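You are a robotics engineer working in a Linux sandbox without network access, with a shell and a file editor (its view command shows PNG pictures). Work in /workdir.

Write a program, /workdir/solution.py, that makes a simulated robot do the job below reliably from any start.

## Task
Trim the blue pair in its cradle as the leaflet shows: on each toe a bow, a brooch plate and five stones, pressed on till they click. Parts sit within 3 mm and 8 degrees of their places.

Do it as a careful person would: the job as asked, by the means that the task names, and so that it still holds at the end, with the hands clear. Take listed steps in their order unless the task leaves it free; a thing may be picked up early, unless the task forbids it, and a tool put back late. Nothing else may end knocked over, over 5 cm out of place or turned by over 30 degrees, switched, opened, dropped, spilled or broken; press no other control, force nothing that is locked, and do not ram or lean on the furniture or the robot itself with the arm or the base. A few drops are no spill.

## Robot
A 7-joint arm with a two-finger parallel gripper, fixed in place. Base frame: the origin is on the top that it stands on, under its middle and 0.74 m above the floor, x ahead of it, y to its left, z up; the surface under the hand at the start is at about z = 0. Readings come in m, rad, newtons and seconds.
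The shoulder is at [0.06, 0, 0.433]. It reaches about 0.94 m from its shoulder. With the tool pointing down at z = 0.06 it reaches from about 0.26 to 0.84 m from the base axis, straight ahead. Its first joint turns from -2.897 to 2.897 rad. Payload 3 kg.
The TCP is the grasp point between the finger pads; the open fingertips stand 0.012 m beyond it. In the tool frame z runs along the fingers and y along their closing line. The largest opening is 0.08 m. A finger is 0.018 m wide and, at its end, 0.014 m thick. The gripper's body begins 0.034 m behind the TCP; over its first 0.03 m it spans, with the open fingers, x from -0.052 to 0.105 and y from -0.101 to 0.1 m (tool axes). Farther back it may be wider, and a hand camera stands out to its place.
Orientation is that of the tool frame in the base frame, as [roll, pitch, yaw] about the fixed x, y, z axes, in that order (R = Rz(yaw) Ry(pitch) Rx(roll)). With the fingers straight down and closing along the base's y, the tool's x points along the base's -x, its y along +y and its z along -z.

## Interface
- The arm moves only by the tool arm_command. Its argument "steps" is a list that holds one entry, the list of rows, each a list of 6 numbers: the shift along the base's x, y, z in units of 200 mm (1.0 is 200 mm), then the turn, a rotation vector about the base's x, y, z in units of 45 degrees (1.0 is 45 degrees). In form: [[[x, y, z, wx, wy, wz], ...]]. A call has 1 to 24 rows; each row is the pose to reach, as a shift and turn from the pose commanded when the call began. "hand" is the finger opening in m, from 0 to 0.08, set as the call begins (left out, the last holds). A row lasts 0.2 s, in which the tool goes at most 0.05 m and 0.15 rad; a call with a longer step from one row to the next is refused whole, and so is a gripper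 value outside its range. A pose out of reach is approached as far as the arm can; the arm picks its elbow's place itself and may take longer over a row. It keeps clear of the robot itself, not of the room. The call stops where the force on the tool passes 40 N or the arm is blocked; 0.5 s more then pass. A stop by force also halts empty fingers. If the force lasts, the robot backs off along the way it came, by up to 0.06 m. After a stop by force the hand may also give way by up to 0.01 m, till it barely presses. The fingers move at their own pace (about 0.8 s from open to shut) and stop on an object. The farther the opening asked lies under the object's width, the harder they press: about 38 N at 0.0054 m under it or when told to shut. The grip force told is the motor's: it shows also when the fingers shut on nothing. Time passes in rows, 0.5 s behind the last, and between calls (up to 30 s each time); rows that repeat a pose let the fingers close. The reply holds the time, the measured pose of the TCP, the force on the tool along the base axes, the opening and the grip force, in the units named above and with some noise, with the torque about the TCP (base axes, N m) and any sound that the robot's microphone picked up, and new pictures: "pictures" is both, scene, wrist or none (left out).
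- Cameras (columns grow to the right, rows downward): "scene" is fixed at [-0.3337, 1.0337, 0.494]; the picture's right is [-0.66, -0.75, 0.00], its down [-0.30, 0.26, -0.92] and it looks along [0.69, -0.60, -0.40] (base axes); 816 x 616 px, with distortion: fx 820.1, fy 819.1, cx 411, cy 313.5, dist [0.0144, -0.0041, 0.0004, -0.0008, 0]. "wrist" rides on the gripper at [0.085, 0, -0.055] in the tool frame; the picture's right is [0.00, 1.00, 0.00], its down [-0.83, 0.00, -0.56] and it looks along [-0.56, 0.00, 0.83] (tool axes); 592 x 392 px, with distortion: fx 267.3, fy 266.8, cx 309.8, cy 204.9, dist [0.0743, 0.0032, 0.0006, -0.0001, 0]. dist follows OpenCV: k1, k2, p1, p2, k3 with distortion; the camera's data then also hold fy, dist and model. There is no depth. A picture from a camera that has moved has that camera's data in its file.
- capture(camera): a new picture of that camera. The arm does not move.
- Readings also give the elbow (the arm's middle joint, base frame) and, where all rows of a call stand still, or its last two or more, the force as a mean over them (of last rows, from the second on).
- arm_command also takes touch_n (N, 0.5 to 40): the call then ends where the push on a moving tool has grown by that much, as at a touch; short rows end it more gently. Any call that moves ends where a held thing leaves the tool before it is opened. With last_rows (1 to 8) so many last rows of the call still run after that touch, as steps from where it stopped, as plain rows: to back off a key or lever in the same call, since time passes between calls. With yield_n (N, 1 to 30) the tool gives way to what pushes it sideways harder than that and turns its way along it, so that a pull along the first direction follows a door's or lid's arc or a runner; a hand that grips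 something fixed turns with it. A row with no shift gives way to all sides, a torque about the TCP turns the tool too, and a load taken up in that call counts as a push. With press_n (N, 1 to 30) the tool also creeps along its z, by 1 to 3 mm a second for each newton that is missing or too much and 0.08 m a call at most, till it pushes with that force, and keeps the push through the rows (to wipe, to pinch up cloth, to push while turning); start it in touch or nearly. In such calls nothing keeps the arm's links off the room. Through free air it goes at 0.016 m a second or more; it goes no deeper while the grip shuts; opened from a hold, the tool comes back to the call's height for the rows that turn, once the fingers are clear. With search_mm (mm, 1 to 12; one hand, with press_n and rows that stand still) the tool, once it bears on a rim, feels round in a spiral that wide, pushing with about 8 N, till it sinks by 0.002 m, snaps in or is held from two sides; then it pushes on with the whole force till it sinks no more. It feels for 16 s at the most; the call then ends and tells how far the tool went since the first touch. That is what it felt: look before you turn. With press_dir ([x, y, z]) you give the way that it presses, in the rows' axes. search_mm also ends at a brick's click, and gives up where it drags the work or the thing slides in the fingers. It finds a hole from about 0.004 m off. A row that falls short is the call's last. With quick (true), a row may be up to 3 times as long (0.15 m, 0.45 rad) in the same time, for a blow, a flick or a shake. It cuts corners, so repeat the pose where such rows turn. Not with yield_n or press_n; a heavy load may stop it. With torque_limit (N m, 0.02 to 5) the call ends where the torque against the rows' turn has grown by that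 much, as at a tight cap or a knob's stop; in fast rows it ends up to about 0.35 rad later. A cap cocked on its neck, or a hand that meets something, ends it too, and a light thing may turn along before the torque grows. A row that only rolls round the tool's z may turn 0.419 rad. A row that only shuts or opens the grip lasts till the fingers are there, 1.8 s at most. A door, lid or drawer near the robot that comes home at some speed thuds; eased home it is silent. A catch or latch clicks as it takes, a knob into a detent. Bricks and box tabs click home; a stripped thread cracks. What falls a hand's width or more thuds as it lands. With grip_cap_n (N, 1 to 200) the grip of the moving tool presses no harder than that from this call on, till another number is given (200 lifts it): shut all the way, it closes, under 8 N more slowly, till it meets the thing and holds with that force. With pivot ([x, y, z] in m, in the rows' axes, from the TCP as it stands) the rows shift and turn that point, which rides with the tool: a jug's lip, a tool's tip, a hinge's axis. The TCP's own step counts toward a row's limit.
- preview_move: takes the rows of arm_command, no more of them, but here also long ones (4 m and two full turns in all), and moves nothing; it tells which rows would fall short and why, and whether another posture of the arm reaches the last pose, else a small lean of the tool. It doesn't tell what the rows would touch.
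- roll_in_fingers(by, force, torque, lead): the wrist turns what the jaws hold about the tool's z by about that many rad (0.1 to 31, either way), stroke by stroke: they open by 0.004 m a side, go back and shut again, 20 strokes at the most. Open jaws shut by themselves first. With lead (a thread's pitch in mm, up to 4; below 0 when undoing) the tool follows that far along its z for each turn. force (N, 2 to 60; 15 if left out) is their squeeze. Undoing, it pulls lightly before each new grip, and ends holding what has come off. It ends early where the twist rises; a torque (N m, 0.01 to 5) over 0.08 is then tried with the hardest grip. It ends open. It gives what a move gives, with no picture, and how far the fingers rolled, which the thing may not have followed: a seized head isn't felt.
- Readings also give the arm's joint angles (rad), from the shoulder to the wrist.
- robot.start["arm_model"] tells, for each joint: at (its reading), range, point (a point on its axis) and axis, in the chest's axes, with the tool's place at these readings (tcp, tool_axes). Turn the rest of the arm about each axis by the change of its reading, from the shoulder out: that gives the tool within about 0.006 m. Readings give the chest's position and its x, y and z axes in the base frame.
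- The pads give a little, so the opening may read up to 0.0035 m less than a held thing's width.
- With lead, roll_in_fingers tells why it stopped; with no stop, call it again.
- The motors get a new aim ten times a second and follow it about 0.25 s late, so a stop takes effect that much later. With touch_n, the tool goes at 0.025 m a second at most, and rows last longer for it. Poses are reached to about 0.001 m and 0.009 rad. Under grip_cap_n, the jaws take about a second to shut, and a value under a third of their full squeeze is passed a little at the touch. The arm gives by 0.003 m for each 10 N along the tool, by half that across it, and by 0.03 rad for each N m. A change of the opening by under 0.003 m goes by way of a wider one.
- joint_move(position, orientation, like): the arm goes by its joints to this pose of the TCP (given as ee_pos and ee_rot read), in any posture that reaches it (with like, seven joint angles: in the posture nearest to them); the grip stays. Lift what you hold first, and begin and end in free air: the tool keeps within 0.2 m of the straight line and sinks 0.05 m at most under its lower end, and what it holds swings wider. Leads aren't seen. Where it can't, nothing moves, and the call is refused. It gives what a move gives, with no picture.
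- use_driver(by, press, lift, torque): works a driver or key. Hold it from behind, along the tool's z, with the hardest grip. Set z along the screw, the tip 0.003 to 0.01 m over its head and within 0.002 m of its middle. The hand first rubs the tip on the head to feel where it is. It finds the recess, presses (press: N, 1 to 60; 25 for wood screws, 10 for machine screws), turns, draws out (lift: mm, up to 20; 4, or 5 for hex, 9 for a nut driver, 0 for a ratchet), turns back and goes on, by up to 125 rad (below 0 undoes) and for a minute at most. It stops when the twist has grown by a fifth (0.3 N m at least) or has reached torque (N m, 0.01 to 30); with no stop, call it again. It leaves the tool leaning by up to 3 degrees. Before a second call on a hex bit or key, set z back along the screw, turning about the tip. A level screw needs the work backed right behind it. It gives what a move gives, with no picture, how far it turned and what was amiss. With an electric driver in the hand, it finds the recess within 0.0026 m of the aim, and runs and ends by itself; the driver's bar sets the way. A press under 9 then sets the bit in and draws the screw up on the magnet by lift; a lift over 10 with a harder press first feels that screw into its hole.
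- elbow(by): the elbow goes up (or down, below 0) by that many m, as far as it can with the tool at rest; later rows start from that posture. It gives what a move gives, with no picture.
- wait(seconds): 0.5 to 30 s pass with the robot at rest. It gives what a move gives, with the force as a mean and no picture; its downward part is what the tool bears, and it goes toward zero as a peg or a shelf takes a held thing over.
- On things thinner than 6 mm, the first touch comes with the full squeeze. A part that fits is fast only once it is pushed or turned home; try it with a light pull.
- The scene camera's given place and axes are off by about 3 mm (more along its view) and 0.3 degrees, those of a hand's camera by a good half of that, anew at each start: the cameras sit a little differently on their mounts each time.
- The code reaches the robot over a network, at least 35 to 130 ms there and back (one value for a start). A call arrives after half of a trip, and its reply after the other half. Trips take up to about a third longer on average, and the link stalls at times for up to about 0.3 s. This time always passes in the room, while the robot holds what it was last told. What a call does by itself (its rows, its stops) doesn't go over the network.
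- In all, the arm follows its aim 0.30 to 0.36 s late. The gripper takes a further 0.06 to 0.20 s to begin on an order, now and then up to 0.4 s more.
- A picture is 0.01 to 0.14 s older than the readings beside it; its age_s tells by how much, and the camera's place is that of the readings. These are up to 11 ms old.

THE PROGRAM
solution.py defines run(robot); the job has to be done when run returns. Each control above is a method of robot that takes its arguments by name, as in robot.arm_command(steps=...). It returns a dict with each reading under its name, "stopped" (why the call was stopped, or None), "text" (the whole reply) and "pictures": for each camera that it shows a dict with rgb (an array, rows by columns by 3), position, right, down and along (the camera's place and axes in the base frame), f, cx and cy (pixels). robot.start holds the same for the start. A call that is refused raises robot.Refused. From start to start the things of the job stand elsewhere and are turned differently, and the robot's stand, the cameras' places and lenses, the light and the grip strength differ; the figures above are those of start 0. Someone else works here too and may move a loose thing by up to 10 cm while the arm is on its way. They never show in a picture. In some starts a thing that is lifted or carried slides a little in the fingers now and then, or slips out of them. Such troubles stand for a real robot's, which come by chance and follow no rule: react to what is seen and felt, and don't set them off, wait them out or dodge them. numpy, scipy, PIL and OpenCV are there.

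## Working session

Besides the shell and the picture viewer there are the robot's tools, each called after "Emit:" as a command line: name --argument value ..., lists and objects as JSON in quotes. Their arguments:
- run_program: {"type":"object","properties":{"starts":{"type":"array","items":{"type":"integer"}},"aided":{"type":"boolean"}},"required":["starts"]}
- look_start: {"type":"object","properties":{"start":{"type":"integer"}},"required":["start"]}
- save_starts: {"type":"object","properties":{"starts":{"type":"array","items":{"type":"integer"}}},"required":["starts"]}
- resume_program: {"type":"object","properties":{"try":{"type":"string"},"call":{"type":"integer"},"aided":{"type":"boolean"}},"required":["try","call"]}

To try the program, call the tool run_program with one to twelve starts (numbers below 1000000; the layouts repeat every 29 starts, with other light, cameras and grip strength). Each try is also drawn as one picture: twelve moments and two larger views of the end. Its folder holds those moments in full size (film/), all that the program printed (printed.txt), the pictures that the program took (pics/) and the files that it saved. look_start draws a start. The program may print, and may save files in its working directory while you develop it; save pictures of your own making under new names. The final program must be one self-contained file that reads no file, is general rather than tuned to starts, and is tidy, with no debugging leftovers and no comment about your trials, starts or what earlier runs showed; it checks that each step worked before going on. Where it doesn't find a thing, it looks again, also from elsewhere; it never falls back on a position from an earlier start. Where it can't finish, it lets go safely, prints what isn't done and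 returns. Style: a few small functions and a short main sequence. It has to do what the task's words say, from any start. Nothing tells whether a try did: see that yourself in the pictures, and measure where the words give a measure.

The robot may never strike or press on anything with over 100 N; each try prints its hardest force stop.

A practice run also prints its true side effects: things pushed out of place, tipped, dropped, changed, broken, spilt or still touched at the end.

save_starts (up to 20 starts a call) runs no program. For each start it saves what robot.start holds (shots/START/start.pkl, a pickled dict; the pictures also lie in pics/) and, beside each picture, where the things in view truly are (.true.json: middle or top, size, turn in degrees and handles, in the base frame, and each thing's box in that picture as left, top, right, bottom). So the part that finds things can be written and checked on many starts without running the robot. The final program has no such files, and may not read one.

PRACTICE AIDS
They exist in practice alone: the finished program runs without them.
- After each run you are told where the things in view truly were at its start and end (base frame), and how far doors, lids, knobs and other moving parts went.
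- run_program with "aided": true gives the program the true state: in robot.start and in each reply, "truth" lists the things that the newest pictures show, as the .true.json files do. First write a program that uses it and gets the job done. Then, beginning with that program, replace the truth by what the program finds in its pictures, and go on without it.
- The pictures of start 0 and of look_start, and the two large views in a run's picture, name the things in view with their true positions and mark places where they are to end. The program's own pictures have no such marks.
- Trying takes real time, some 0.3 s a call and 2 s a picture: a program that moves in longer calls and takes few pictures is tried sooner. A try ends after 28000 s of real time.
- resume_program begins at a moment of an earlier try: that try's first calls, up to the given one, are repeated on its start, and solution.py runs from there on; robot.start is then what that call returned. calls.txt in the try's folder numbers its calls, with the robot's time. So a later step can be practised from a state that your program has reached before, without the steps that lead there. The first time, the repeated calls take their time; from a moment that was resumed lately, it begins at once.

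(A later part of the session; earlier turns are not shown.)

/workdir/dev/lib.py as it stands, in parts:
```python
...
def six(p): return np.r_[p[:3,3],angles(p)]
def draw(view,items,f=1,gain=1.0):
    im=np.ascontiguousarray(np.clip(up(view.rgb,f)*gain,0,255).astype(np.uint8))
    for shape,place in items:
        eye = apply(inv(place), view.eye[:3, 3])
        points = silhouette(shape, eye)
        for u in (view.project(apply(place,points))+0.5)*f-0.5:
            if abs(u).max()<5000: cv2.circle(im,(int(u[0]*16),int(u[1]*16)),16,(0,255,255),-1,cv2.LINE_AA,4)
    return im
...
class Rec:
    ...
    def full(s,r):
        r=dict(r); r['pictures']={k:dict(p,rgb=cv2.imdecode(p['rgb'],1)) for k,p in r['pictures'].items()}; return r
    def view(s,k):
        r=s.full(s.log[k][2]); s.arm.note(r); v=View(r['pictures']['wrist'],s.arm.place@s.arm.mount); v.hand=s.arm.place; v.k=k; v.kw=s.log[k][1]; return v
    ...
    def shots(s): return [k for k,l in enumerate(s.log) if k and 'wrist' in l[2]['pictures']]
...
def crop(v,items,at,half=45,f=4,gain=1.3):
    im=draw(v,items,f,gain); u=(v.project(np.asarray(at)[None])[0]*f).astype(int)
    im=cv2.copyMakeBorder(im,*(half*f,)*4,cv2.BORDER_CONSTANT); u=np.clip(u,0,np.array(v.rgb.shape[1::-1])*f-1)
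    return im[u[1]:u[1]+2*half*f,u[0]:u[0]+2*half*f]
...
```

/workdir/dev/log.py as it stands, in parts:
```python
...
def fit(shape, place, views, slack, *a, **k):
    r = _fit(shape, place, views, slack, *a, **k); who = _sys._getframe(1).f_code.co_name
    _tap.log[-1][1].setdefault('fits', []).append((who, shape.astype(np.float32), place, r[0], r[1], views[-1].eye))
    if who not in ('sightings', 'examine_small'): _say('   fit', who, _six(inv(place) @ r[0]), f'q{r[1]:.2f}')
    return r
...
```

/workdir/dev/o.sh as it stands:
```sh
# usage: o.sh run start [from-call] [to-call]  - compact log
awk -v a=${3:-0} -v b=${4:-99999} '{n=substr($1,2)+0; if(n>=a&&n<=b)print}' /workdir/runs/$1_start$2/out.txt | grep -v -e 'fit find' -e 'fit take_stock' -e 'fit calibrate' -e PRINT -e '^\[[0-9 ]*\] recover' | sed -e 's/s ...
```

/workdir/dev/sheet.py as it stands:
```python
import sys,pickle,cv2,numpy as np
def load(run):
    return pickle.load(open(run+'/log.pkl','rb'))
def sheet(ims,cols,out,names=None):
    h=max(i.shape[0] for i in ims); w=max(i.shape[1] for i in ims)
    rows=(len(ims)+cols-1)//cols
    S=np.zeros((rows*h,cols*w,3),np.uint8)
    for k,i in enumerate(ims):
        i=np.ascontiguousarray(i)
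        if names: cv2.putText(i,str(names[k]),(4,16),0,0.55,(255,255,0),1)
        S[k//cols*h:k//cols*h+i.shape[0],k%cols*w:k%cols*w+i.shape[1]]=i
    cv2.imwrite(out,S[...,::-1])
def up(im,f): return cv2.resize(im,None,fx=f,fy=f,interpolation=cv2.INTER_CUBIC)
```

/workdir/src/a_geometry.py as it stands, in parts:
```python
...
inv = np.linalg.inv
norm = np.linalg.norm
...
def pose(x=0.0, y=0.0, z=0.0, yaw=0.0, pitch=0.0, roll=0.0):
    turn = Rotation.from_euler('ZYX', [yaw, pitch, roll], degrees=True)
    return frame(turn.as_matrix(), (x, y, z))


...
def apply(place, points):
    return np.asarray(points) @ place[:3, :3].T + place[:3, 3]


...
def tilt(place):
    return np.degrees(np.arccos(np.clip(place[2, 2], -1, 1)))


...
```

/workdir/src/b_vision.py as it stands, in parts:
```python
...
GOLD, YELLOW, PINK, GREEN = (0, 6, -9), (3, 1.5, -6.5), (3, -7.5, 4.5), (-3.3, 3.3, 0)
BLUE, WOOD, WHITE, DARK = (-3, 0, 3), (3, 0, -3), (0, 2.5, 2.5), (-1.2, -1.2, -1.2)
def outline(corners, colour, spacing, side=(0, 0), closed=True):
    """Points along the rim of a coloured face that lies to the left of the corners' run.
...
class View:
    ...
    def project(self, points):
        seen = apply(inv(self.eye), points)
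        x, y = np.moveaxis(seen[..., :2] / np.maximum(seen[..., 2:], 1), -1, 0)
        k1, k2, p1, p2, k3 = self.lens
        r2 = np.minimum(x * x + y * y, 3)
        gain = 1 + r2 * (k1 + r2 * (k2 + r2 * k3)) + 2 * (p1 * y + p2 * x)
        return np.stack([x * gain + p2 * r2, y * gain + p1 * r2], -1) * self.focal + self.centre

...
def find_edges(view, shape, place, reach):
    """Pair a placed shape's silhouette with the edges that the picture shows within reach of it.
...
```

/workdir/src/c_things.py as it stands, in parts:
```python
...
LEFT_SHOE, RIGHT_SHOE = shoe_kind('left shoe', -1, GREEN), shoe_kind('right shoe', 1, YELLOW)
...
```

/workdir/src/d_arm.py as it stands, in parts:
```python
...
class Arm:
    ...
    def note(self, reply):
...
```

```bash
cd /workdir && cat > dev/j.py <<'E'
import pickle,sys,numpy as np
log=pickle.load(open(f'/workdir/runs/{sys.argv[1]}_start{sys.argv[2]}/tap.pkl','rb'))
for k in range(int(sys.argv[3]),int(sys.argv[4])+1):
    n,kw,r=log[k]
    if n=='preview_move': print(k,'preview',len(kw['steps'][0]),r['text'][:120].replace('\n',' ')); continue
    print(k,n[:5],len(kw['steps'][0]) if 'steps' in kw else '',{a:b for a,b in kw.items() if a not in('steps','fits','pictures','position','orientation','like')},r['t'],'q',np.round(r['joint angles'],2).tolist(),np.round(1000*np.array(r['ee_pos']),1).tolist(),'F',r['wrist_force'],'w',r['grip_width'],(r['stopped'] or '')[:18],[l[:200] for l in r['text'].split('\n') if l.startswith(('out of','heard'))] or '')
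E
python3 dev/j.py 016 29 129 137; python3 dev/j.py 015 29 152 158; python3 dev/j.py 016 36 152 162; sh dev/o.sh 016 30 23 400 | grep -v take_stock
```

```text
129 arm_c 4 {'hand': 0.08} 300.3 q [0.45, 0.22, 0.0, 2.78, 0.02, 0.15, -1.84] [394.9, 161.6, 148.5] F [-0.1, 0.1, -0.3] w 0.0799  
130 arm_c 2 {} 301.6 q [0.45, 0.22, -0.0, 2.78, 0.02, 0.15, -1.84] [394.9, 161.7, 148.6] F [-0.8, -0.4, -0.5] w 0.0799  
131 arm_c 4 {} 303.1 q [0.45, 0.12, -0.0, 2.8, 0.01, 0.23, -1.83] [395.0, 162.5, 174.8] F [0.2, -0.4, -0.7] w 0.0799  
132 arm_c 8 {} 305.4 q [0.43, -0.14, 0.02, 2.52, 0.0, 0.76, -0.79] [464.8, 197.3, 330.8] F [0.5, -0.2, 0.0] w 0.0799  
133 joint  {} 306.3 q [0.43, -0.14, 0.02, 2.52, 0.0, 0.76, -0.79] [464.7, 197.3, 330.3] F [-0.6, -0.5, -0.4] w 0.0799  
134 preview 11 every row is in reach
135 preview 11 every row is in reach
136 arm_c 13 {'hand': 0.08} 310.0 q [0.45, -0.18, 0.21, 2.05, 0.35, 1.7, 0.62] [339.5, 314.7, 510.0] F [-0.6, -0.6, -0.6] w 0.0799  
137 preview 3 every row is in reach
152 arm_c 4 {'hand': 0.08} 331.7 q [0.56, 0.26, -0.16, 2.71, 0.26, 0.18, 0.32] [430.3, 132.0, 147.9] F [-0.2, -0.6, -0.4] w 0.08  
153 preview 6 every row is in reach
154 preview 5 every row is in reach
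155 arm_c 7 {'hand': 0.065} 334.7 q [0.46, 0.54, -0.12, 2.43, 0.35, 0.26, 0.21] [493.3, 125.8, 87.3] F [1.1, 0.1, -0.2] w 0.0649  
156 arm_c 13 {'touch_n': 4} 338.0 q [0.4, 0.69, -0.06, 2.36, 0.38, 0.17, 0.18] [493.1, 125.3, 38.2] F [0.9, 0.4, -1.0] w 0.0649  
157 arm_c 2 {'hand': 0.0} 340.1 q [0.4, 0.69, -0.06, 2.36, 0.38, 0.17, 0.18] [493.3, 125.3, 38.4] F [-0.4, 0.3, 0.3] w 0.0495  
158 arm_c 5 {} 341.8 q [0.43, 0.61, -0.09, 2.4, 0.37, 0.21, 0.2] [492.7, 125.1, 63.0] F [-0.6, 1.0, -2.1] w 0.0495  
152 joint  {} 314.8 q [0.27, -0.14, -0.06, 2.52, -0.02, 0.77, -0.78] [500.4, 91.7, 331.1] F [-1.1, -1.0, 0.2] w 0.0794  
153 preview 9 every row is in reach
154 preview 9 every row is in reach
155 arm_c 11 {'hand': 0.08} 318.1 q [0.25, -0.36, 0.23, 2.2, 0.3, 1.77, 0.44] [335.9, 221.3, 512.0] F [0.3, 0.2, 0.0] w 0.0794  
156 preview 3 every row is in reach
157 preview 3 every row is in reach
158 arm_c 5 {'hand': 0.08} 320.1 q [0.25, -0.47, 0.26, 2.25, 0.23, 1.57, 0.45] [359.3, 222.6, 527.8] F [-0.4, 0.0, -0.5] w 0.0794  
159 preview 16 every row is in reach
160 arm_c 18 {'hand': 0.08} 343.5 q [0.31, 0.49, 0.26, 2.1, -0.22, 0.57, -0.79] [547.2, 311.9, 188.4] F [0.9, 0.3, 0.5] w 0.0794  
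161 preview 10 every row is in reach
162 arm_c 12 {'hand': 0.08} 347.7 q [0.37, 0.5, 0.14, 2.22, -0.16, 0.44, -0.33] [529.2, 277.1, 150.5] F [0.7, -0.2, 0.1] w 0.0794  
[28 78]    fit measure_shoe [-0.3,-1.9,4.3,0.4,1.6,0.6] q0.76
[28 78]    fit measure_shoe [-0.0,-0.0,-0.0,0.0,0.0,-0.0] q0.77
[28 78]    fit measure_shoe [1.2,0.6,0.0,-0.5,0.0,0.0] q0.60
[28 78] locate ('left shoe',[416.9,-157.8,13.3,-165.9,1.7,0.6]) (2s)
[33 87]    fit see_load [-0.7,-0.5,2.3,-0.4,-0.9,0.4] q0.68
[34 89] pick ([85.6,-3.5,32.1,-0.0,-0.1,-0.0],'w',49.8,'polar',[-33.0,324.0,68.0,-133.0,2.0,0.0],'grip',24.1) 
[38 110]    fit see_load [-0.3,0.2,-0.6,-1.1,-1.5,-0.1] q0.65
[38 110] check_load ('SLID',[85.3,-4.2,35.1,0.7,0.5,0.4]) 
[38 110]    fit check_host [0.9,0.1,0.0,0.0,0.0,0.0] q0.59
[40 114]    fit see_load [-0.7,-0.8,3.8,-0.4,-1.5,-1.1] q0.71
[42 119]     . touch [] z 62.4 F [0.3,0.1,-1.3] w 0.0498
[45 122] seat ([402.7,330.4,27.0,176.6,0.0,0.0],'hand',[317.6,339.3,62.4,177.2,0.8,0.2],'twist',179) (9s)
[50 129]    fit check_host [-1.5,-0.1,0.0,-0.1,0.0,0.0] q0.60
[50 129]    fit measure_shoe [-0.4,-2.4,0.3,1.2,-0.1,-0.0] q0.70
[50 129]    fit measure_shoe [0.0,-0.1,-0.3,-0.0,-0.1,-0.2] q0.76
[50 129]    fit measure_shoe [-1.1,0.4,0.0,1.6,0.0,0.0] q0.43
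[50 129] do_step DONE left shoe (13s)
[54 136]    fit measure_shoe [3.0,1.1,-5.0,1.0,-2.1,2.9] q0.76
[54 136]    fit measure_shoe [-0.3,0.1,0.3,0.0,0.0,0.2] q0.74
[54 136]    fit measure_shoe [-1.4,-2.1,0.0,-0.5,0.0,0.0] q0.60
[54 136] locate ('right shoe',[578.2,20.5,4.2,173.1,-2.1,3.1]) 
[60 145]    fit see_load [-0.0,0.7,2.6,0.9,-1.5,0.3] q0.65
[61 147]     . stopped in row 5: the held thing left the tool; the commanded pose is  [] z 65.1 F [-0.2,-0.2,0.3] w 0.0
[61 147] SETBACK in pick the arm was stopped: stopped in row 5: the held thing left the tool; the commanded pose is now the measured one
[65 156]     elbow [-1.3,-0.614,1.344,2.47,0.742,0.981,-1.326] [-0.291,-0.152,0.358,2.519,0.077,0.773,-0.843]
[66 158]     joint_move [-0.291,-0.152,0.358,2.519,0.077,0.773,-0.843] [-0.007,-0.143,0.072,2.519,0.016,0.771,-0.798]
[77 188]    fit measure_shoe [6.1,-1.2,-5.8,1.4,-2.3,1.8] q0.63
[77 188]    fit measure_shoe [0.2,0.2,-1.0,0.1,-0.5,0.4] q0.71
[77 188]    fit measure_shoe [-2.2,-1.5,0.0,-0.4,0.0,0.0] q0.68
[77 188] locate ('right shoe',[580.4,22.5,2.2,174.8,-2.8,2.2]) 
[82 197]    fit see_load [-0.3,0.4,0.2,0.7,0.4,-0.1] q0.65
[83 199]     . stopped in row 5: the held thing left the tool; the commanded pose is  [] z 63.2 F [0.2,-1.2,0.3] w 0.0
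[83 199] SETBACK in pick the arm was stopped: stopped in row 5: the held thing left the tool; the commanded pose is now the measured one
[87 207]     joint_move [0.26,-0.148,-0.201,2.524,-0.042,0.761,-0.752] [0.127,-0.145,-0.066,2.522,-0.016,0.763,-0.775]
[98 236]    fit measure_shoe [5.0,0.8,-6.7,-0.4,-2.7,1.6] q0.80
[98 236]    fit measure_shoe [0.3,0.2,-0.7,0.1,-0.3,0.4] q0.79
[98 236]    fit measure_shoe [-2.7,-1.3,0.0,-0.5,0.0,0.0] q0.70
[98 236] locate ('right shoe',[581.9,26.3,1.6,176.8,-3.0,2.0]) 
[104 246]    fit see_load [-0.6,0.3,0.1,0.2,0.8,-0.1] q0.62
[105 248] pick ([84.8,3.5,32.0,0.0,0.1,0.0],'w',50.3,'polar',[4.0,440.0,63.0,173.0,-3.0,2.0],'grip',25.1) 
[109 253]    fit see_load [-0.2,1.0,2.8,0.5,-1.2,1.3] q0.68
[109 253]    fit check_host [0.4,-0.7,0.0,0.3,0.0,0.0] q0.49
[112 258]    fit see_load [-0.3,1.1,2.6,0.6,-1.0,1.4] q0.68
[114 262]     . touch [] z 65.4 F [-0.2,-0.2,-1.5] w 0.0496
[115 263] SETBACK in seat the right shoe did not go home
[119 272]     joint_move [0.265,-0.159,0.457,2.519,0.103,0.766,-0.862] [0.712,-0.143,0.007,2.52,0.003,0.761,-0.791]
[122 278]    fit see_load [-1.1,0.7,-0.7,0.3,3.7,0.4] q0.62
[122 278] check_load ('SLID',[85.3,3.1,33.0,-0.1,-2.9,-0.4]) 
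[122 278]    fit check_host [1.5,0.0,0.0,0.2,0.0,0.0] q0.62
[125 284]    fit see_load [-0.1,1.1,1.9,0.6,-0.9,1.2] q0.74
[128 290]     . touch [] z 66.4 F [-0.3,-0.5,-2.0] w 0.0496
[130 293] SETBACK in seat the right shoe did not go home
[134 302]     joint_move [0.335,-0.157,0.391,2.524,0.084,0.761,-0.85] [0.663,-0.147,0.061,2.525,0.01,0.757,-0.798]
[138 311]     . touch [] z 44.0 F [0.2,-1.1,-2.6] w 0.0494
[141 316] set_down [446.1,27.5,84.1,89.9,-2.8,0.0] (2s)
[151 350]    fit measure_shoe [0.4,2.4,0.5,-0.4,0.0,0.5] q0.78
[151 350]    fit measure_shoe [0.0,0.2,-0.1,0.0,-0.0,0.2] q0.77
[151 350]    fit measure_shoe [0.1,-0.5,0.0,-0.1,0.0,0.0] q0.78
[151 350] locate ('right shoe',[452.5,-58.1,9.0,90.5,0.0,0.0]) 
[155 357]    fit see_load [0.0,0.3,0.0,0.5,0.7,-0.1] q0.65
[156 359] pick ([86.0,3.5,32.6,-0.0,-0.0,-0.0],'w',50.0,'polar',[4.0,388.0,66.0,86.0,0.0,0.0],'grip',24.9) 
[159 370]    fit see_load [0.0,0.4,-0.1,0.7,0.8,-0.1] q0.65
[159 370]    fit check_host [0.5,0.2,0.0,0.1,0.0,0.0] q0.67
[162 378]    fit see_load [0.1,0.3,0.1,0.7,0.6,-0.1] q0.65
[164 383]     . touch [] z 63.3 F [1.2,-0.3,-0.6] w 0.0498
[165 384] SETBACK in seat the right shoe did not go home
[169 394]     joint_move [0.279,-0.154,0.447,2.515,0.098,0.77,-0.862] [0.695,-0.138,0.028,2.517,0.009,0.766,-0.799]
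[172 399]    fit see_load [0.0,0.5,0.9,0.9,2.4,-0.2] q0.65
[172 399] check_load ('SLID',[86.1,3.2,31.7,-0.3,-1.7,0.1]) 
[172 399]    fit check_host [0.6,0.4,0.0,0.0,0.0,0.0] q0.69
[175 406]    fit see_load [0.3,1.1,2.6,0.8,-0.9,1.5] q0.68
[176 410]     . touch [] z 60.6 F [-0.2,-0.2,-1.3] w 0.0496
[179 413] seat ([394.8,218.9,27.0,177.0,0.0,0.0],'hand',[308.7,219.9,60.7,176.5,-1.7,0.2],'twist',131) (5s)
[185 420]    fit check_host [-3.4,0.0,0.0,-0.2,0.0,0.0] q0.51
[185 420]    fit measure_shoe [-1.1,-1.0,2.3,0.6,0.7,-0.1] q0.66
[185 420]    fit measure_shoe [0.2,0.1,-0.8,0.0,-0.3,0.2] q0.69
[185 420]    fit measure_shoe [-0.4,-0.0,0.0,-1.2,0.0,0.0] q0.41
[185 420] do_step DONE right shoe (5s)
[187 427] sightings [('bow',[229.7,579.8,24.0],0,1.98)] 
[187 427] locate ('bow',[229.7,579.8,21.0,179.9,0.0,0.0]) 
[191 436]    fit see_load [0.8,0.1,0.1,-0.4,-0.7,0.0] q0.78
[192 438] pick ([-0.0,-0.7,14.2,-90.0,0.0,0.0],'w',14.7,'polar',[74.0,604.0,59.0,16.0,0.0,-0.0],'grip',25.1) 
[194 444]    fit see_load [0.7,0.0,0.1,-0.5,-0.7,-0.1] q0.71
[194 444]    fit check_host [0.2,-0.2,0.0,-0.6,0.0,0.0] q0.63
[196 446]    fit see_load [0.8,0.1,0.1,-0.4,-0.7,0.0] q0.74
[197 448]     . touch [] z 100.1 F [0.1,-0.3,0.6] w 0.0147
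[198 451]     . stopped in row 3: it sank and bears again,or is held from two sides;  ['the tool went since the first touch: [0.0001,-0.0005,-0.0138]'] z 85.9 F [-0.6,-0.
[202 456] seat ([403.2,330.3,72.0,175.4,-0.2,-0.2],'hand',[403.1,330.7,85.9,85.5,-0.1,0.1],'twist',56) 
[203 458]    fit verify [-0.2,0.0,-0.0,-0.3,0.0,0.0] q0.95
[203 458] do_step DONE bow on the left shoe (4s)
[205 463] sightings [('bow',[297.7,579.9,24.0],0,1.92)] 
[205 463] locate ('bow',[297.7,579.9,21.0,179.8,0.0,0.0]) 
[209 469]    fit see_load [0.6,0.1,-0.3,-0.2,-0.7,0.1] q0.76
[210 471] pick ([-0.0,-0.2,13.4,-90.0,0.1,0.0],'w',14.9,'polar',[68.0,626.0,59.0,22.0,0.0,-0.0],'grip',25.2) 
[212 477]    fit see_load [0.6,0.2,-0.2,-0.1,-0.8,-0.0] q0.72
[212 477]    fit check_host [-0.0,0.3,-0.0,-1.4,0.0,0.0] q0.75
[214 480]    fit see_load [0.7,0.1,-0.4,-0.2,-0.8,0.0] q0.66
[216 483]     . touch [] z 99.8 F [-0.8,0.2,1.0] w 0.0149
[217 492]     . stopped in row 3: it sank and bears again,or is held from two sides;  ['the tool went since the first touch: [-0.0036,-0.0051,0.0001]'] z 85.4 F [-0.2,1.2
[221 496] seat ([395.4,219.5,73.5,176.1,0.5,0.1],'hand',[392.6,215.7,85.5,86.1,-0.2,-0.9],'twist',69) 
[222 499]    fit verify [2.4,4.7,0.0,-0.2,0.0,-0.0] q0.93
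[222 499] SETBACK in do_step the bow does not sit in its place
[226 505]     joint_move [0.918,-0.157,-0.346,2.525,-0.073,0.761,-0.735] [0.593,-0.148,-0.021,2.527,0.0,0.759,-0.789]
[234 531] sightings [] 
[234 531] SETBACK in locate no bow was found
[238 539]     joint_move [0.351,-0.157,0.393,2.527,0.096,0.756,-0.859] [0.654,-0.145,0.087,2.525,0.024,0.754,-0.803]
[247 567] sightings [] 
[247 567] SETBACK in locate no bow was found
[251 574]     joint_move [-0.239,-0.147,-0.251,2.522,-0.051,0.761,-0.75] [-0.389,-0.143,-0.101,2.522,-0.017,0.761,-0.771]
[272 636] sightings [] 
[272 636] SETBACK in locate no bow was found
[276 645]     joint_move [0.134,-0.305,1.114,2.508,0.384,0.808,-1.066] [1.201,-0.141,0.04,2.525,0.005,0.752,-0.787]
[285 673] sightings [] 
[285 673] SETBACK in locate no bow was found
[289 681]     joint_move [0.03,-0.159,-0.468,2.517,-0.099,0.771,-0.71] [-0.419,-0.141,-0.017,2.517,0.0,0.77,-0.784]
[298 708] sightings [] 
[298 708] SETBACK in locate no bow was found
[302 719]     joint_move [0.054,-0.161,0.487,2.513,0.112,0.777,-0.874] [0.517,-0.143,0.023,2.515,0.007,0.771,-0.794]
```

```bash
cd /workdir && python3 dev/j.py 016 29 56 61; python3 dev/j.py 016 36 74 80; python3 dev/j.py 016 30 58 61;  python3 dev/j.py 016 30 214 221; ls start0 start0/pics runs/016_start30 runs/016_start30/film; python3 -c "
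import json; d=json.load(open('shots/0/pics/000_scene.true.json')); print({k:(v if k!='things' else v[0]) for k,v in d.items()})"
```

```text
56 arm_c 4 {'hand': 0.08} 129.2 q [0.51, 0.25, -0.12, 2.71, 0.18, 0.18, 0.4] [431.5, 134.4, 148.4] F [-0.3, 0.6, -0.5] w 0.0797  
57 preview 8 every row is in reach
58 preview 6 every row is in reach
59 arm_c 8 {'hand': 0.065} 132.5 q [0.29, 0.6, -0.05, 2.19, 0.28, 0.78, 0.21] [493.9, 125.7, 90.9] F [-0.3, 0.3, -0.3] w 0.0646  
60 arm_c 13 {'touch_n': 4} 135.9 q [0.3, 0.73, -0.05, 2.14, 0.32, 0.71, 0.18] [493.4, 125.6, 43.6] F [-1.5, 0.3, 0.8] w 0.0646 stopped in row 13: 
61 arm_c 2 {} 137.0 q [0.3, 0.73, -0.05, 2.14, 0.32, 0.71, 0.18] [493.3, 125.6, 43.7] F [-0.6, 0.2, 0.9] w 0.0646  
74 arm_c 4 {'hand': 0.08} 153.8 q [-0.05, 0.06, 0.2, 2.9, -0.01, 0.62, 0.02] [301.8, 38.8, 155.9] F [0.3, -0.5, -0.4] w 0.0796  
75 preview 8 every row is in reach
76 preview 5 every row is in reach
77 arm_c 7 {'hand': 0.065} 157.3 q [0.35, 0.5, -0.2, 3.02, -0.19, -0.52, 0.2] [328.7, 47.8, 93.2] F [0.0, -0.2, -0.6] w 0.0647  
78 arm_c 3 {} 158.6 q [0.5, 0.53, -0.36, 3.03, -0.34, -0.55, 0.35] [322.3, 47.4, 93.4] F [-0.7, -0.4, 0.6] w 0.0647  
79 arm_c 13 {'touch_n': 4} 160.4 q [0.24, 0.57, -0.06, 3.0, -0.04, -0.56, 0.09] [323.7, 47.5, 78.4] F [-0.1, -0.3, 0.6] w 0.0647  ['out of reach, approached as far as the arm can: row 5 (row 5: joint 4, 6 at its end (1 is at the shoulder); short by 0.005 m and 0.0 rad)']
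80 arm_c 2 {} 161.5 q [0.24, 0.57, -0.06, 3.0, -0.04, -0.57, 0.09] [323.5, 47.7, 78.2] F [0.1, -0.2, 0.4] w 0.0647  
58 arm_c 3 {} 140.1 q [-2.28, -0.65, 2.54, 2.43, 1.01, 0.38, -3.65] [493.6, 28.9, 90.3] F [0.4, -0.1, 0.9] w 0.0647  
59 arm_c 13 {'touch_n': 4} 143.4 q [-2.53, -0.74, 2.8, 2.35, 0.99, 0.24, -3.66] [493.8, 28.4, 39.6] F [0.6, -0.1, -0.6] w 0.0647  
60 arm_c 2 {'hand': 0.0} 144.9 q [-2.52, -0.74, 2.79, 2.35, 0.99, 0.24, -3.65] [493.9, 28.6, 39.7] F [0.6, 0.2, -0.3] w 0.0496  
61 arm_c 5 {} 147.2 q [-2.46, -0.67, 2.72, 2.4, 0.94, 0.28, -3.61] [493.4, 28.4, 65.1] F [-0.2, -0.2, 0.3] w 0.0 stopped in row 5:  
214 arm_c 8 {} 480.1 q [0.76, 0.41, -0.09, 2.65, 0.38, 0.08, -1.21] [394.8, 219.2, 107.1] F [0.0, -0.6, 0.0] w 0.0149  
215 arm_c 3 {} 481.4 q [0.78, 0.42, -0.11, 2.64, 0.37, 0.09, -1.19] [395.8, 219.8, 107.0] F [0.2, 0.1, -0.8] w 0.0149  
216 arm_c 14 {'touch_n': 2.5} 483.3 q [0.76, 0.44, -0.09, 2.63, 0.38, 0.07, -1.2] [395.9, 220.2, 99.8] F [-0.8, 0.2, 1.0] w 0.0149 stopped in row 6:  
217 arm_c 3 {'press_n': 10.0, 'search_mm': 3, 'press_dir': [0, 0, -1]} 491.9 q [0.68, 0.49, -0.02, 2.64, 0.38, 0.0, -1.21] [392.3, 215.6, 85.4] F [-0.2, 1.2, 0.0] w 0.0149 stopped in row 3:  
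218 arm_c 2 {} 493.0 q [0.68, 0.49, -0.02, 2.64, 0.38, 0.0, -1.21] [392.6, 215.7, 85.5] F [0.0, -0.6, 1.1] w 0.0149  
219 arm_c 2 {} 494.1 q [0.68, 0.49, -0.02, 2.64, 0.38, 0.0, -1.21] [392.6, 215.7, 85.5] F [-0.3, 0.8, -0.7] w 0.0149  
220 arm_c 2 {} 495.2 q [0.68, 0.49, -0.02, 2.64, 0.38, 0.0, -1.21] [392.6, 215.7, 85.5] F [0.6, 0.4, -0.8] w 0.0149  
221 arm_c 2 {'hand': 0.0249} 496.5 q [0.68, 0.49, -0.02, 2.64, 0.38, 0.0, -1.21] [392.6, 215.7, 85.5] F [0.6, -0.2, 0.2] w 0.0249  
runs/016_start30:
calls.txt
film
film.png
out.txt
pics
printed.txt
solution.py
tap.pkl

runs/016_start30/film:
00_0s.png
01_41s.png
02_82s.png
03_114s.png
04_143s.png
05_189s.png
06_239s.png
07_302s.png
08_385s.png
09_477s.png
10_592s.png
11_719s.png

start0:
pics

start0/pics:
000_scene.json
000_scene.png
000_wrist.json
000_wrist.png
{'time_s': 0.0, 'things': {'name': 'shoe cradle', 'centre': [0.375, 0.32, 0.027], 'size': [0.23, 0.26, 0.036], 'yaw': -90.0, 'tilt': 0, 'foot_top_z': [0.009, 0.045], 'box': [337, 286, 591, 408]}}
```

View /workdir/runs/016_start30/film.png

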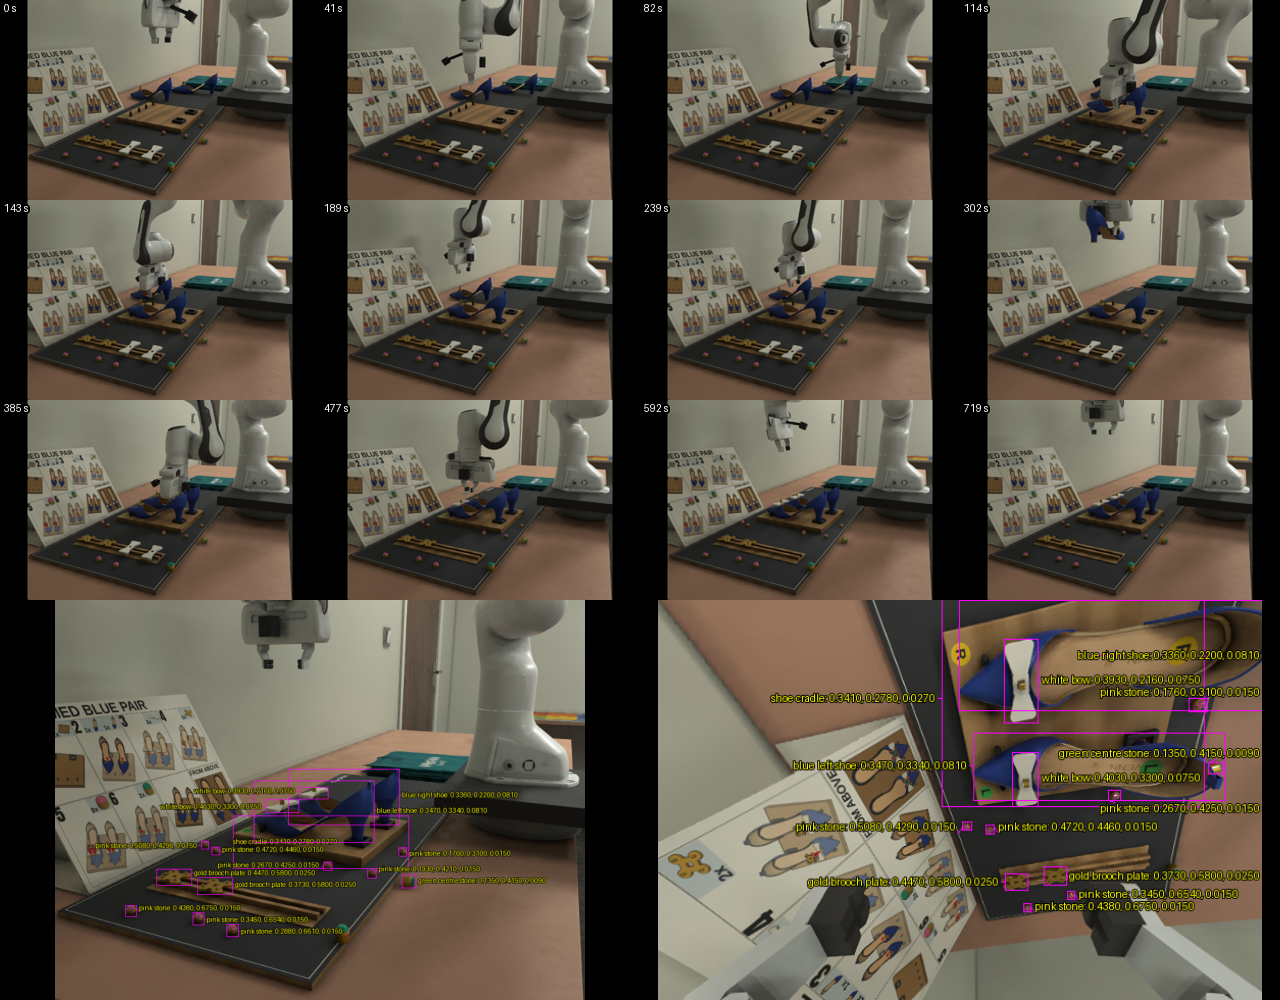

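```bash
cd /workdir && cat > dev/u2.py <<'E'
exec(open('/workdir/dev/lib.py').read())
ims=[];names=[]
for run,k in (('016_start33',31),('016_start33',34),('016_start33',36),('016_start36',34),('016_start29',35),('016_start29',39)):
    r=Rec(run); v=r.view(k); fits=r.log[k][1]['fits']; v.eye=fits[0][5]; x=fits[0]
    ims.append(draw(v,[(x[1].astype(float),x[2])],1.6,1.3)[:, 150:-100]); names.append(f'{run[-2:]}:{k}')
sheet(ims,3,'v/a.png',names)
E
python3 dev/u2.py
```

```text
(no output)
```

View /workdir/v/a.png

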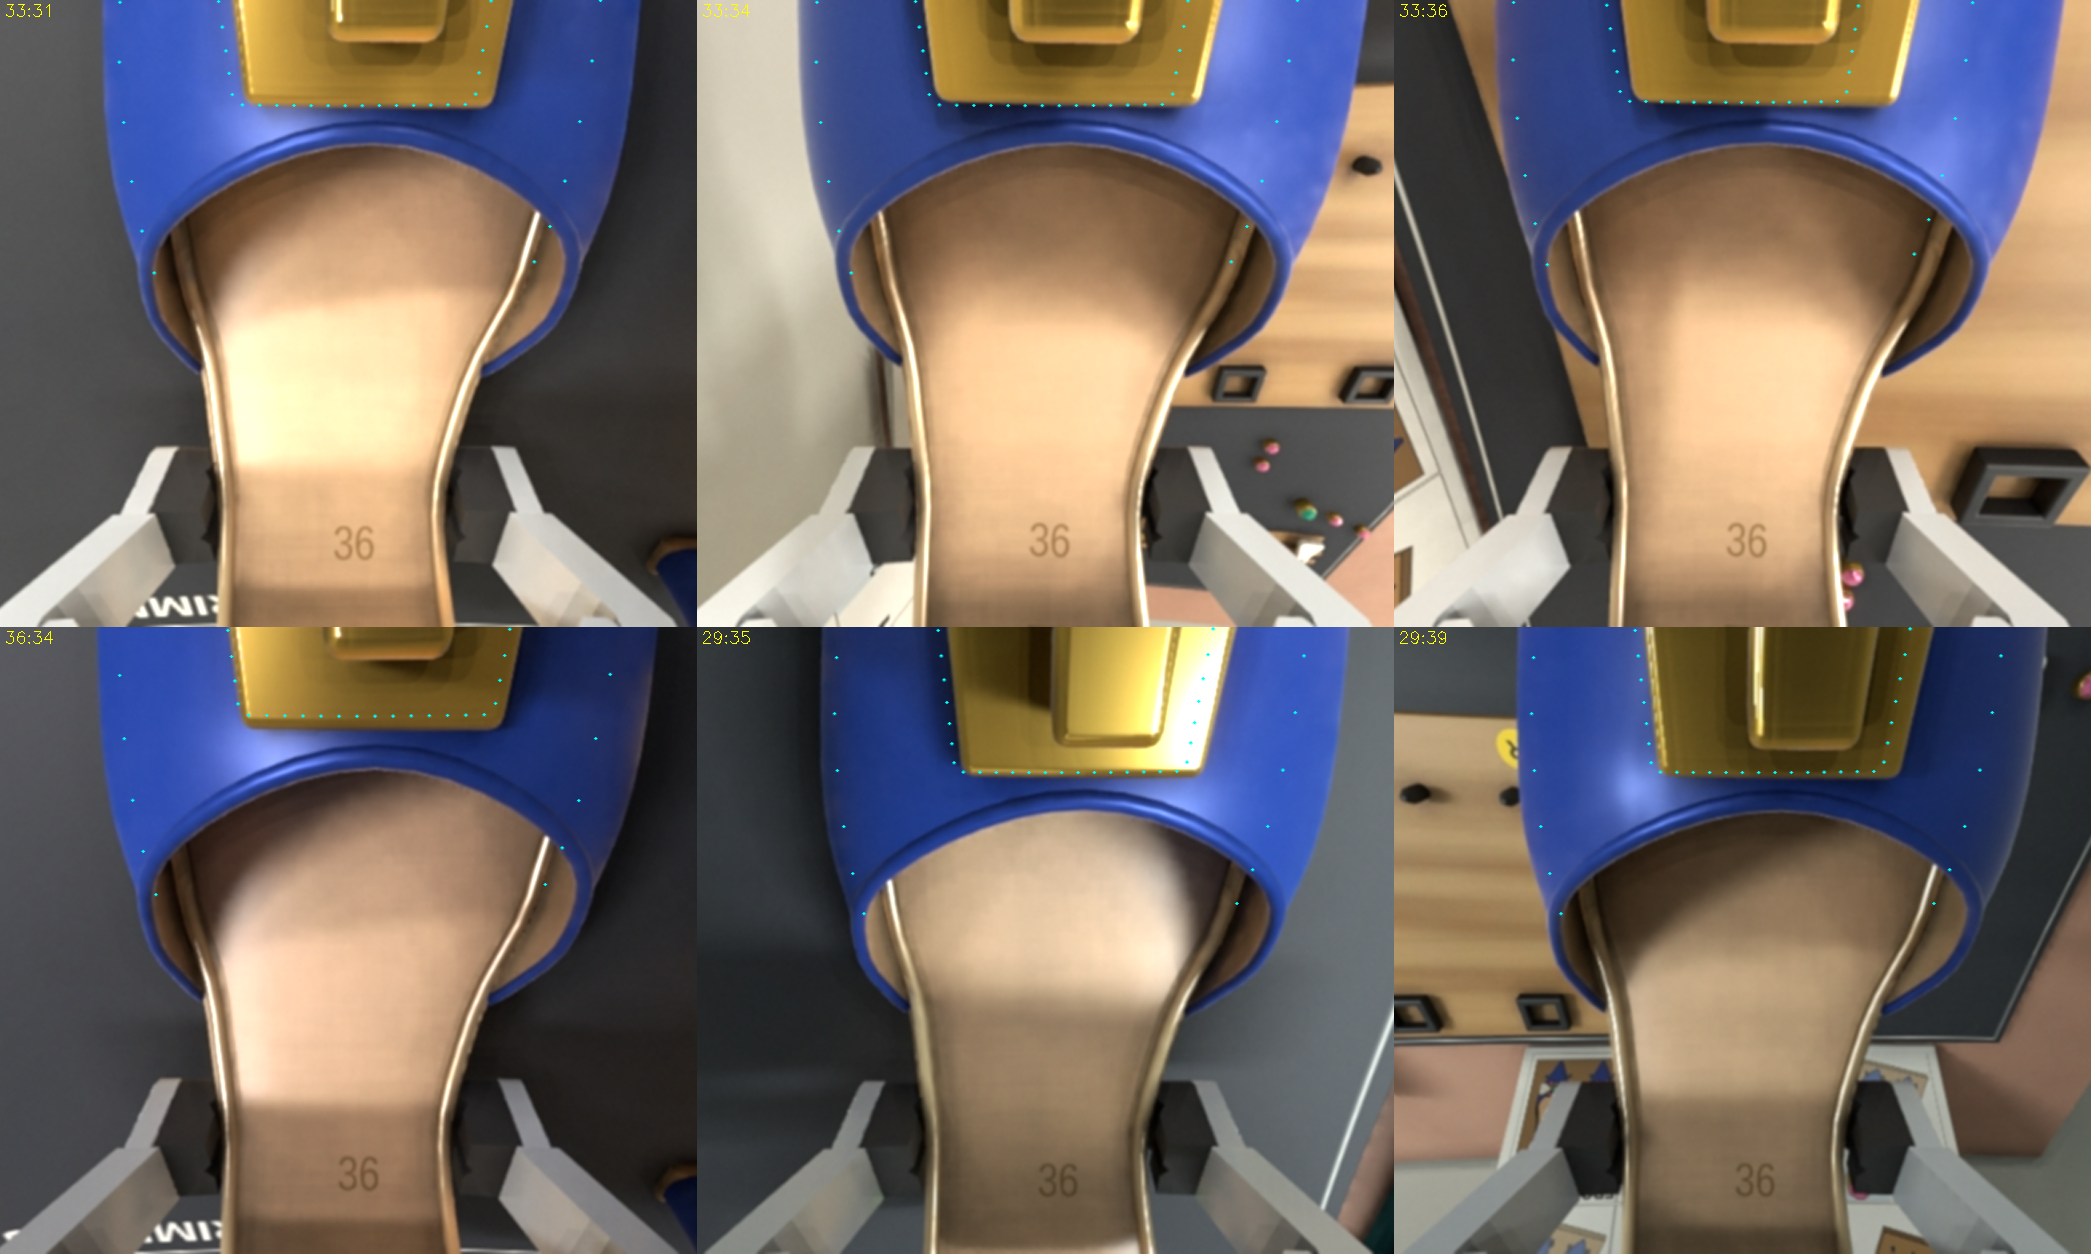

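```bash
cd /workdir && cat > dev/u5.py <<'E'
exec(open('/workdir/dev/lib.py').read())
# gather (view, left-shoe-frame pose, mirror) from logged shoe fits
data=[]
for run in ('015_start29','015_start30','016_start29','016_start30','016_start33','016_start36','015_start33'):
    r=Rec(run); S=r.shots()
    for i,k in enumerate(S):
        fits=r.log[k][1].get('fits',[])
        f=[x for x in fits if x[0] in('measure_shoe','check_host') and len(x[1])in(len(LEFT_SHOE.shape),len(RIGHT_SHOE.shape)) and x[4]>0.62]
        if not f: continue
        x=max(f,key=lambda x:x[4]+0.05*(tilt(x[3])<1e-3)); left=abs(x[1][:,6:9]-GREEN).sum(1).min()<1e-3
        v=r.view(k); mount=inv(v.hand)@x[5]; v.eye=x[5]; data.append((v,x[3],left,run,k))
        if x[0]=='measure_shoe': v=r.view(S[i-1]); v.eye=v.hand@mount; data.append((v,x[3],left,run,v.k))
print(len(data)); pickle.dump(data,open('/tmp/shoes.pkl','wb'))
r=Rec('016_start33'); v=r.view(31); x=r.log[31][1]['fits'][0]; v.eye=x[5]
r.arm.note(r.full(r.log[31][2])); 
hold=pose(85.6,-3.5,33.3); P=v.hand@pose(yaw=-0.8)@inv(hold)
px=np.array([(205,370),(175,345),(157,305),(153,270),(165,240),(190,212),(230,185),(280,161),(330,148),(380,144),(430,152),(480,172),(520,197),(550,228),(565,262),(560,300),(535,335),(490,365)],float)
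px=(px+(150,0))/1.6
K=np.array([[v.focal[0],0,v.centre[0]],[0,v.focal[1],v.centre[1]],[0,0,1]])
n=cv2.undistortPoints(px[:,None],K,np.array(v.lens))[:,0]; E=inv(P)@v.eye; rays=np.c_[n,np.ones(len(n))]@E[:3,:3].T
maps=[]
for w,Q,left,*_ in data:
    b=(w.rgb[...,2]-w.rgb[...,0])/(w.rgb.mean(-1)+15); m=(b>0.15).astype(np.uint8); tan=(b<-0.15).astype(np.uint8)
    d=np.maximum(cv2.distanceTransform(1-m,cv2.DIST_L2,3),cv2.distanceTransform(1-tan,cv2.DIST_L2,3)); maps.append(np.minimum(d,5))
for ray in rays:
    zs=np.arange(8,45,0.25); pts=E[:3,3]+np.outer((zs-E[2,3])/ray[2],ray); c=np.zeros(len(zs))
    for (w,Q,left,*_),d in zip(data,maps):
        u=w.project(apply(Q,pts*(1,1 if left else -1,1))); c+=cv2.remap(d,u[None].astype(np.float32),None,cv2.INTER_LINEAR,borderValue=5)[0]
    print(pts[c.argmin()].round(1),round(c.min()/len(data),2),round(np.median(c)/len(data),2))
# strap extent
g=np.stack(np.meshgrid(np.arange(90,190,2.),np.arange(-40,41,2.),np.arange(40,116,2.),indexing='ij'),-1); cnt=np.zeros(g.shape[:3]); seen=cnt.copy()
for w,Q,left,*_ in data:
    b=cv2.dilate((((w.rgb[...,2]-w.rgb[...,0])/(w.rgb.mean(-1)+15))>0.45).astype(np.float32),np.ones((3,3)))
    u=w.project(apply(Q,(g*(1,1 if left else -1,1)).reshape(50,-1,3))); val=cv2.remap(b,u.astype(np.float32),None,cv2.INTER_NEAREST,borderValue=-1).reshape(cnt.shape)
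    cnt+=val>0; seen+=val>=0
f=cnt/np.maximum(seen,20)
for i in range(0,50,3):
    o=np.argwhere(f[i]>0.6)
    if len(o): print('x',g[i,0,0,0],'y',g[0,o[:,0].min(),0,1],g[0,o[:,0].max(),0,1],'z',g[0,0,o[:,1].min(),2],g[0,0,o[:,1].max(),2],round(f[i].max(),2))
E
python3 dev/u5.py
```

```text
70
[ 62.2 -31.1  16.5] 2.6 4.41
[ 50.4 -32.8  23.5] 1.64 3.95
[ 40.1 -32.7  26.2] 1.61 3.57
[ 30.9 -29.1  31.8] 1.67 3.45
[ 24.7 -24.8  35.5] 1.53 3.43
[ 19.9 -19.8  38.5] 1.69 3.59
[ 16.  -14.1  40.8] 1.55 3.45
[13.  -8.3 42.8] 1.7 2.74
[12.  -3.3 41.2] 1.68 3.39
[11.9  2.  39.2] 2.43 3.45
[11.8  6.5 43.8] 1.91 2.82
[13.7 11.8 43.5] 1.95 3.78
[16.6 17.  42. ] 2.08 4.02
[21.3 22.7 38.8] 2.22 4.25
[27.4 27.9 35. ] 2.17 3.8
[35.4 31.1 31.2] 2.25 3.85
[45.4 31.9 26.2] 2.2 4.26
[57.3 28.3 20. ] 2.29 4.19
x 114.0 y -28.0 24.0 z 58.0 80.0 0.65
x 120.0 y -28.0 26.0 z 54.0 76.0 0.73
x 126.0 y -28.0 26.0 z 58.0 76.0 0.75
x 132.0 y -30.0 28.0 z 54.0 78.0 0.7
x 138.0 y -30.0 28.0 z 52.0 60.0 0.65
x 144.0 y -32.0 -32.0 z 44.0 48.0 0.65
x 150.0 y 16.0 16.0 z 112.0 112.0 0.62
x 156.0 y -18.0 18.0 z 108.0 114.0 0.94
x 162.0 y -20.0 18.0 z 104.0 114.0 1.0
x 168.0 y -14.0 18.0 z 104.0 114.0 1.0
x 174.0 y -14.0 16.0 z 102.0 114.0 1.0
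x 180.0 y -14.0 18.0 z 98.0 112.0 1.0
x 186.0 y -12.0 12.0 z 98.0 110.0 1.0
```

```bash
cd /workdir && cat > dev/u6.py <<'E'
exec(open('/workdir/dev/lib.py').read())
from scipy.optimize import least_squares
data=[list(d) for d in pickle.load(open('/tmp/shoes.pkl','rb'))]
hand_views=[]
for run,k in (('016_start33',31),('016_start36',34),('016_start29',35),('016_start30',33),('016_start30',60),('016_start30',155)):
    r=Rec(run); v=r.view(k); x=r.log[k][1]['fits'][0]; v.eye=x[5]; left=k<50
    hold=pose(86,-3.5 if left else 3.5,32.5); hand_views.append([v,v.hand@pose(yaw=-0.8 if left else 0.8)@inv(hold),left,run,k])
C=np.array([(50.4,-32.8,22.5),(40,-32.7,26.5),(30.9,-29.1,31.8),(21,-21,37.8),(14.5,-11,41.8),(11.8,0,43),(13.7,11.8,42.8),(21.3,22.7,38.8),(35.4,31.1,31.2),(45.4,31.9,26.2)])
def throat(C,left,spacing=3.):
    c=C if left else (C*(1,-1,1))[::-1]
    return outline(c,BLUE,spacing,closed=False)
def full(C,left,vamp=True):
    S=(LEFT_SHOE if left else RIGHT_SHOE).shape
    if not vamp: S=S[np.abs(S[:,6:9]-BLUE).sum(1)>1e-3]
    return np.vstack([S,throat(C,left)])
print(throat(C,True)[:3])
for it in range(4):
    for d in hand_views: d[1],q=fit(full(C,d[2],False),d[1],[d[0]],(2,2,1,1,1,0.5),3); print(d[3:],six(inv(d[1])@d[0].hand),round(q,2))
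    obs=[]
    for v,P,left,*_ in data+hand_views:
        c=C if left else C*(1,-1,1)
        for j in range(len(C)-1):
            ends=c[j:j+2] if left else c[j:j+2][::-1]
            S=outline(ends,BLUE,3.,closed=False); pts,pix,nor,_=find_edges(v,S,P,2.5 if it<2 else 1.2)
            t=(pts-c[j])@(c[j+1]-c[j])/norm(c[j+1]-c[j])**2
            if len(t): obs.append((v,P,left,j,t,pix,nor))
    def res(x):
        D=x.reshape(-1,3); out=[]
        for v,P,left,j,t,pix,nor in obs:
            c=D if left else D*(1,-1,1); p=c[j]+t[:,None]*(c[j+1]-c[j])
            out.append(((v.project(apply(P,p))-pix)*nor).sum(1)*min(1,norm(v.eye[:3,3]-P[:3,3])/150))
        return np.r_[np.concatenate(out),(x-C.ravel())*0.7]
    s=least_squares(res,C.ravel(),loss='cauchy',f_scale=0.6,max_nfev=8); C=s.x.reshape(-1,3); print(C.round(1).tolist(),np.median(abs(s.fun)),len(s.fun))
ims=[draw(d[0],[(full(C,d[2],False),d[1])],1.2,1.3) for d in hand_views[:5:2]]+[crop(d[0],[(full(C,d[2]),d[1])],apply(d[1],(25,0,30)),half=100,f=3) for d in data[::12]]
ims=[cv2.resize(i,(600,int(600*i.shape[0]/i.shape[1]))) for i in ims]; ims=[cv2.copyMakeBorder(i,0,600-i.shape[0],0,0,0) for i in ims]
sheet(ims,3,'v/a.png',range(len(ims)))
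E
timeout 560 python3 dev/u6.py | tail -9
```

```text
['016_start30', 155] [86.2  2.7 33.3 -0.8 -1.3 -0.2] 0.77
[[50.4, -34.0, 20.7], [41.1, -33.6, 23.7], [30.2, -29.5, 30.2], [20.9, -21.6, 37.7], [13.5, -10.5, 42.3], [10.6, 0.4, 43.8], [13.4, 11.6, 42.8], [22.3, 24.4, 36.7], [33.7, 32.0, 28.6], [45.3, 33.1, 24.3]] 0.35758541864453586 2936
['016_start33', 31] [86.  -3.5 33.9  0.8 -1.3  0.6] 0.77
['016_start36', 34] [86.8 -3.3 33.6  0.4 -1.5  0.3] 0.74
['016_start29', 35] [85.2 -3.6 32.8  0.7 -1.4  0.2] 0.89
['016_start30', 33] [86.1 -3.5 34.2  0.8  0.2  0.5] 0.84
['016_start30', 60] [86.4  2.8 33.1 -1.  -0.9  0.4] 0.81
['016_start30', 155] [86.2  2.7 33.2 -0.8 -1.3 -0.2] 0.79
[[50.4, -34.0, 20.7], [41.2, -33.7, 23.7], [30.2, -29.5, 30.2], [20.8, -21.5, 37.7], [13.4, -10.3, 42.4], [10.6, 0.4, 43.8], [13.4, 11.7, 42.8], [22.3, 24.4, 36.7], [33.4, 31.9, 28.6], [45.3, 33.2, 24.2]] 0.36124826499756996 2939
```

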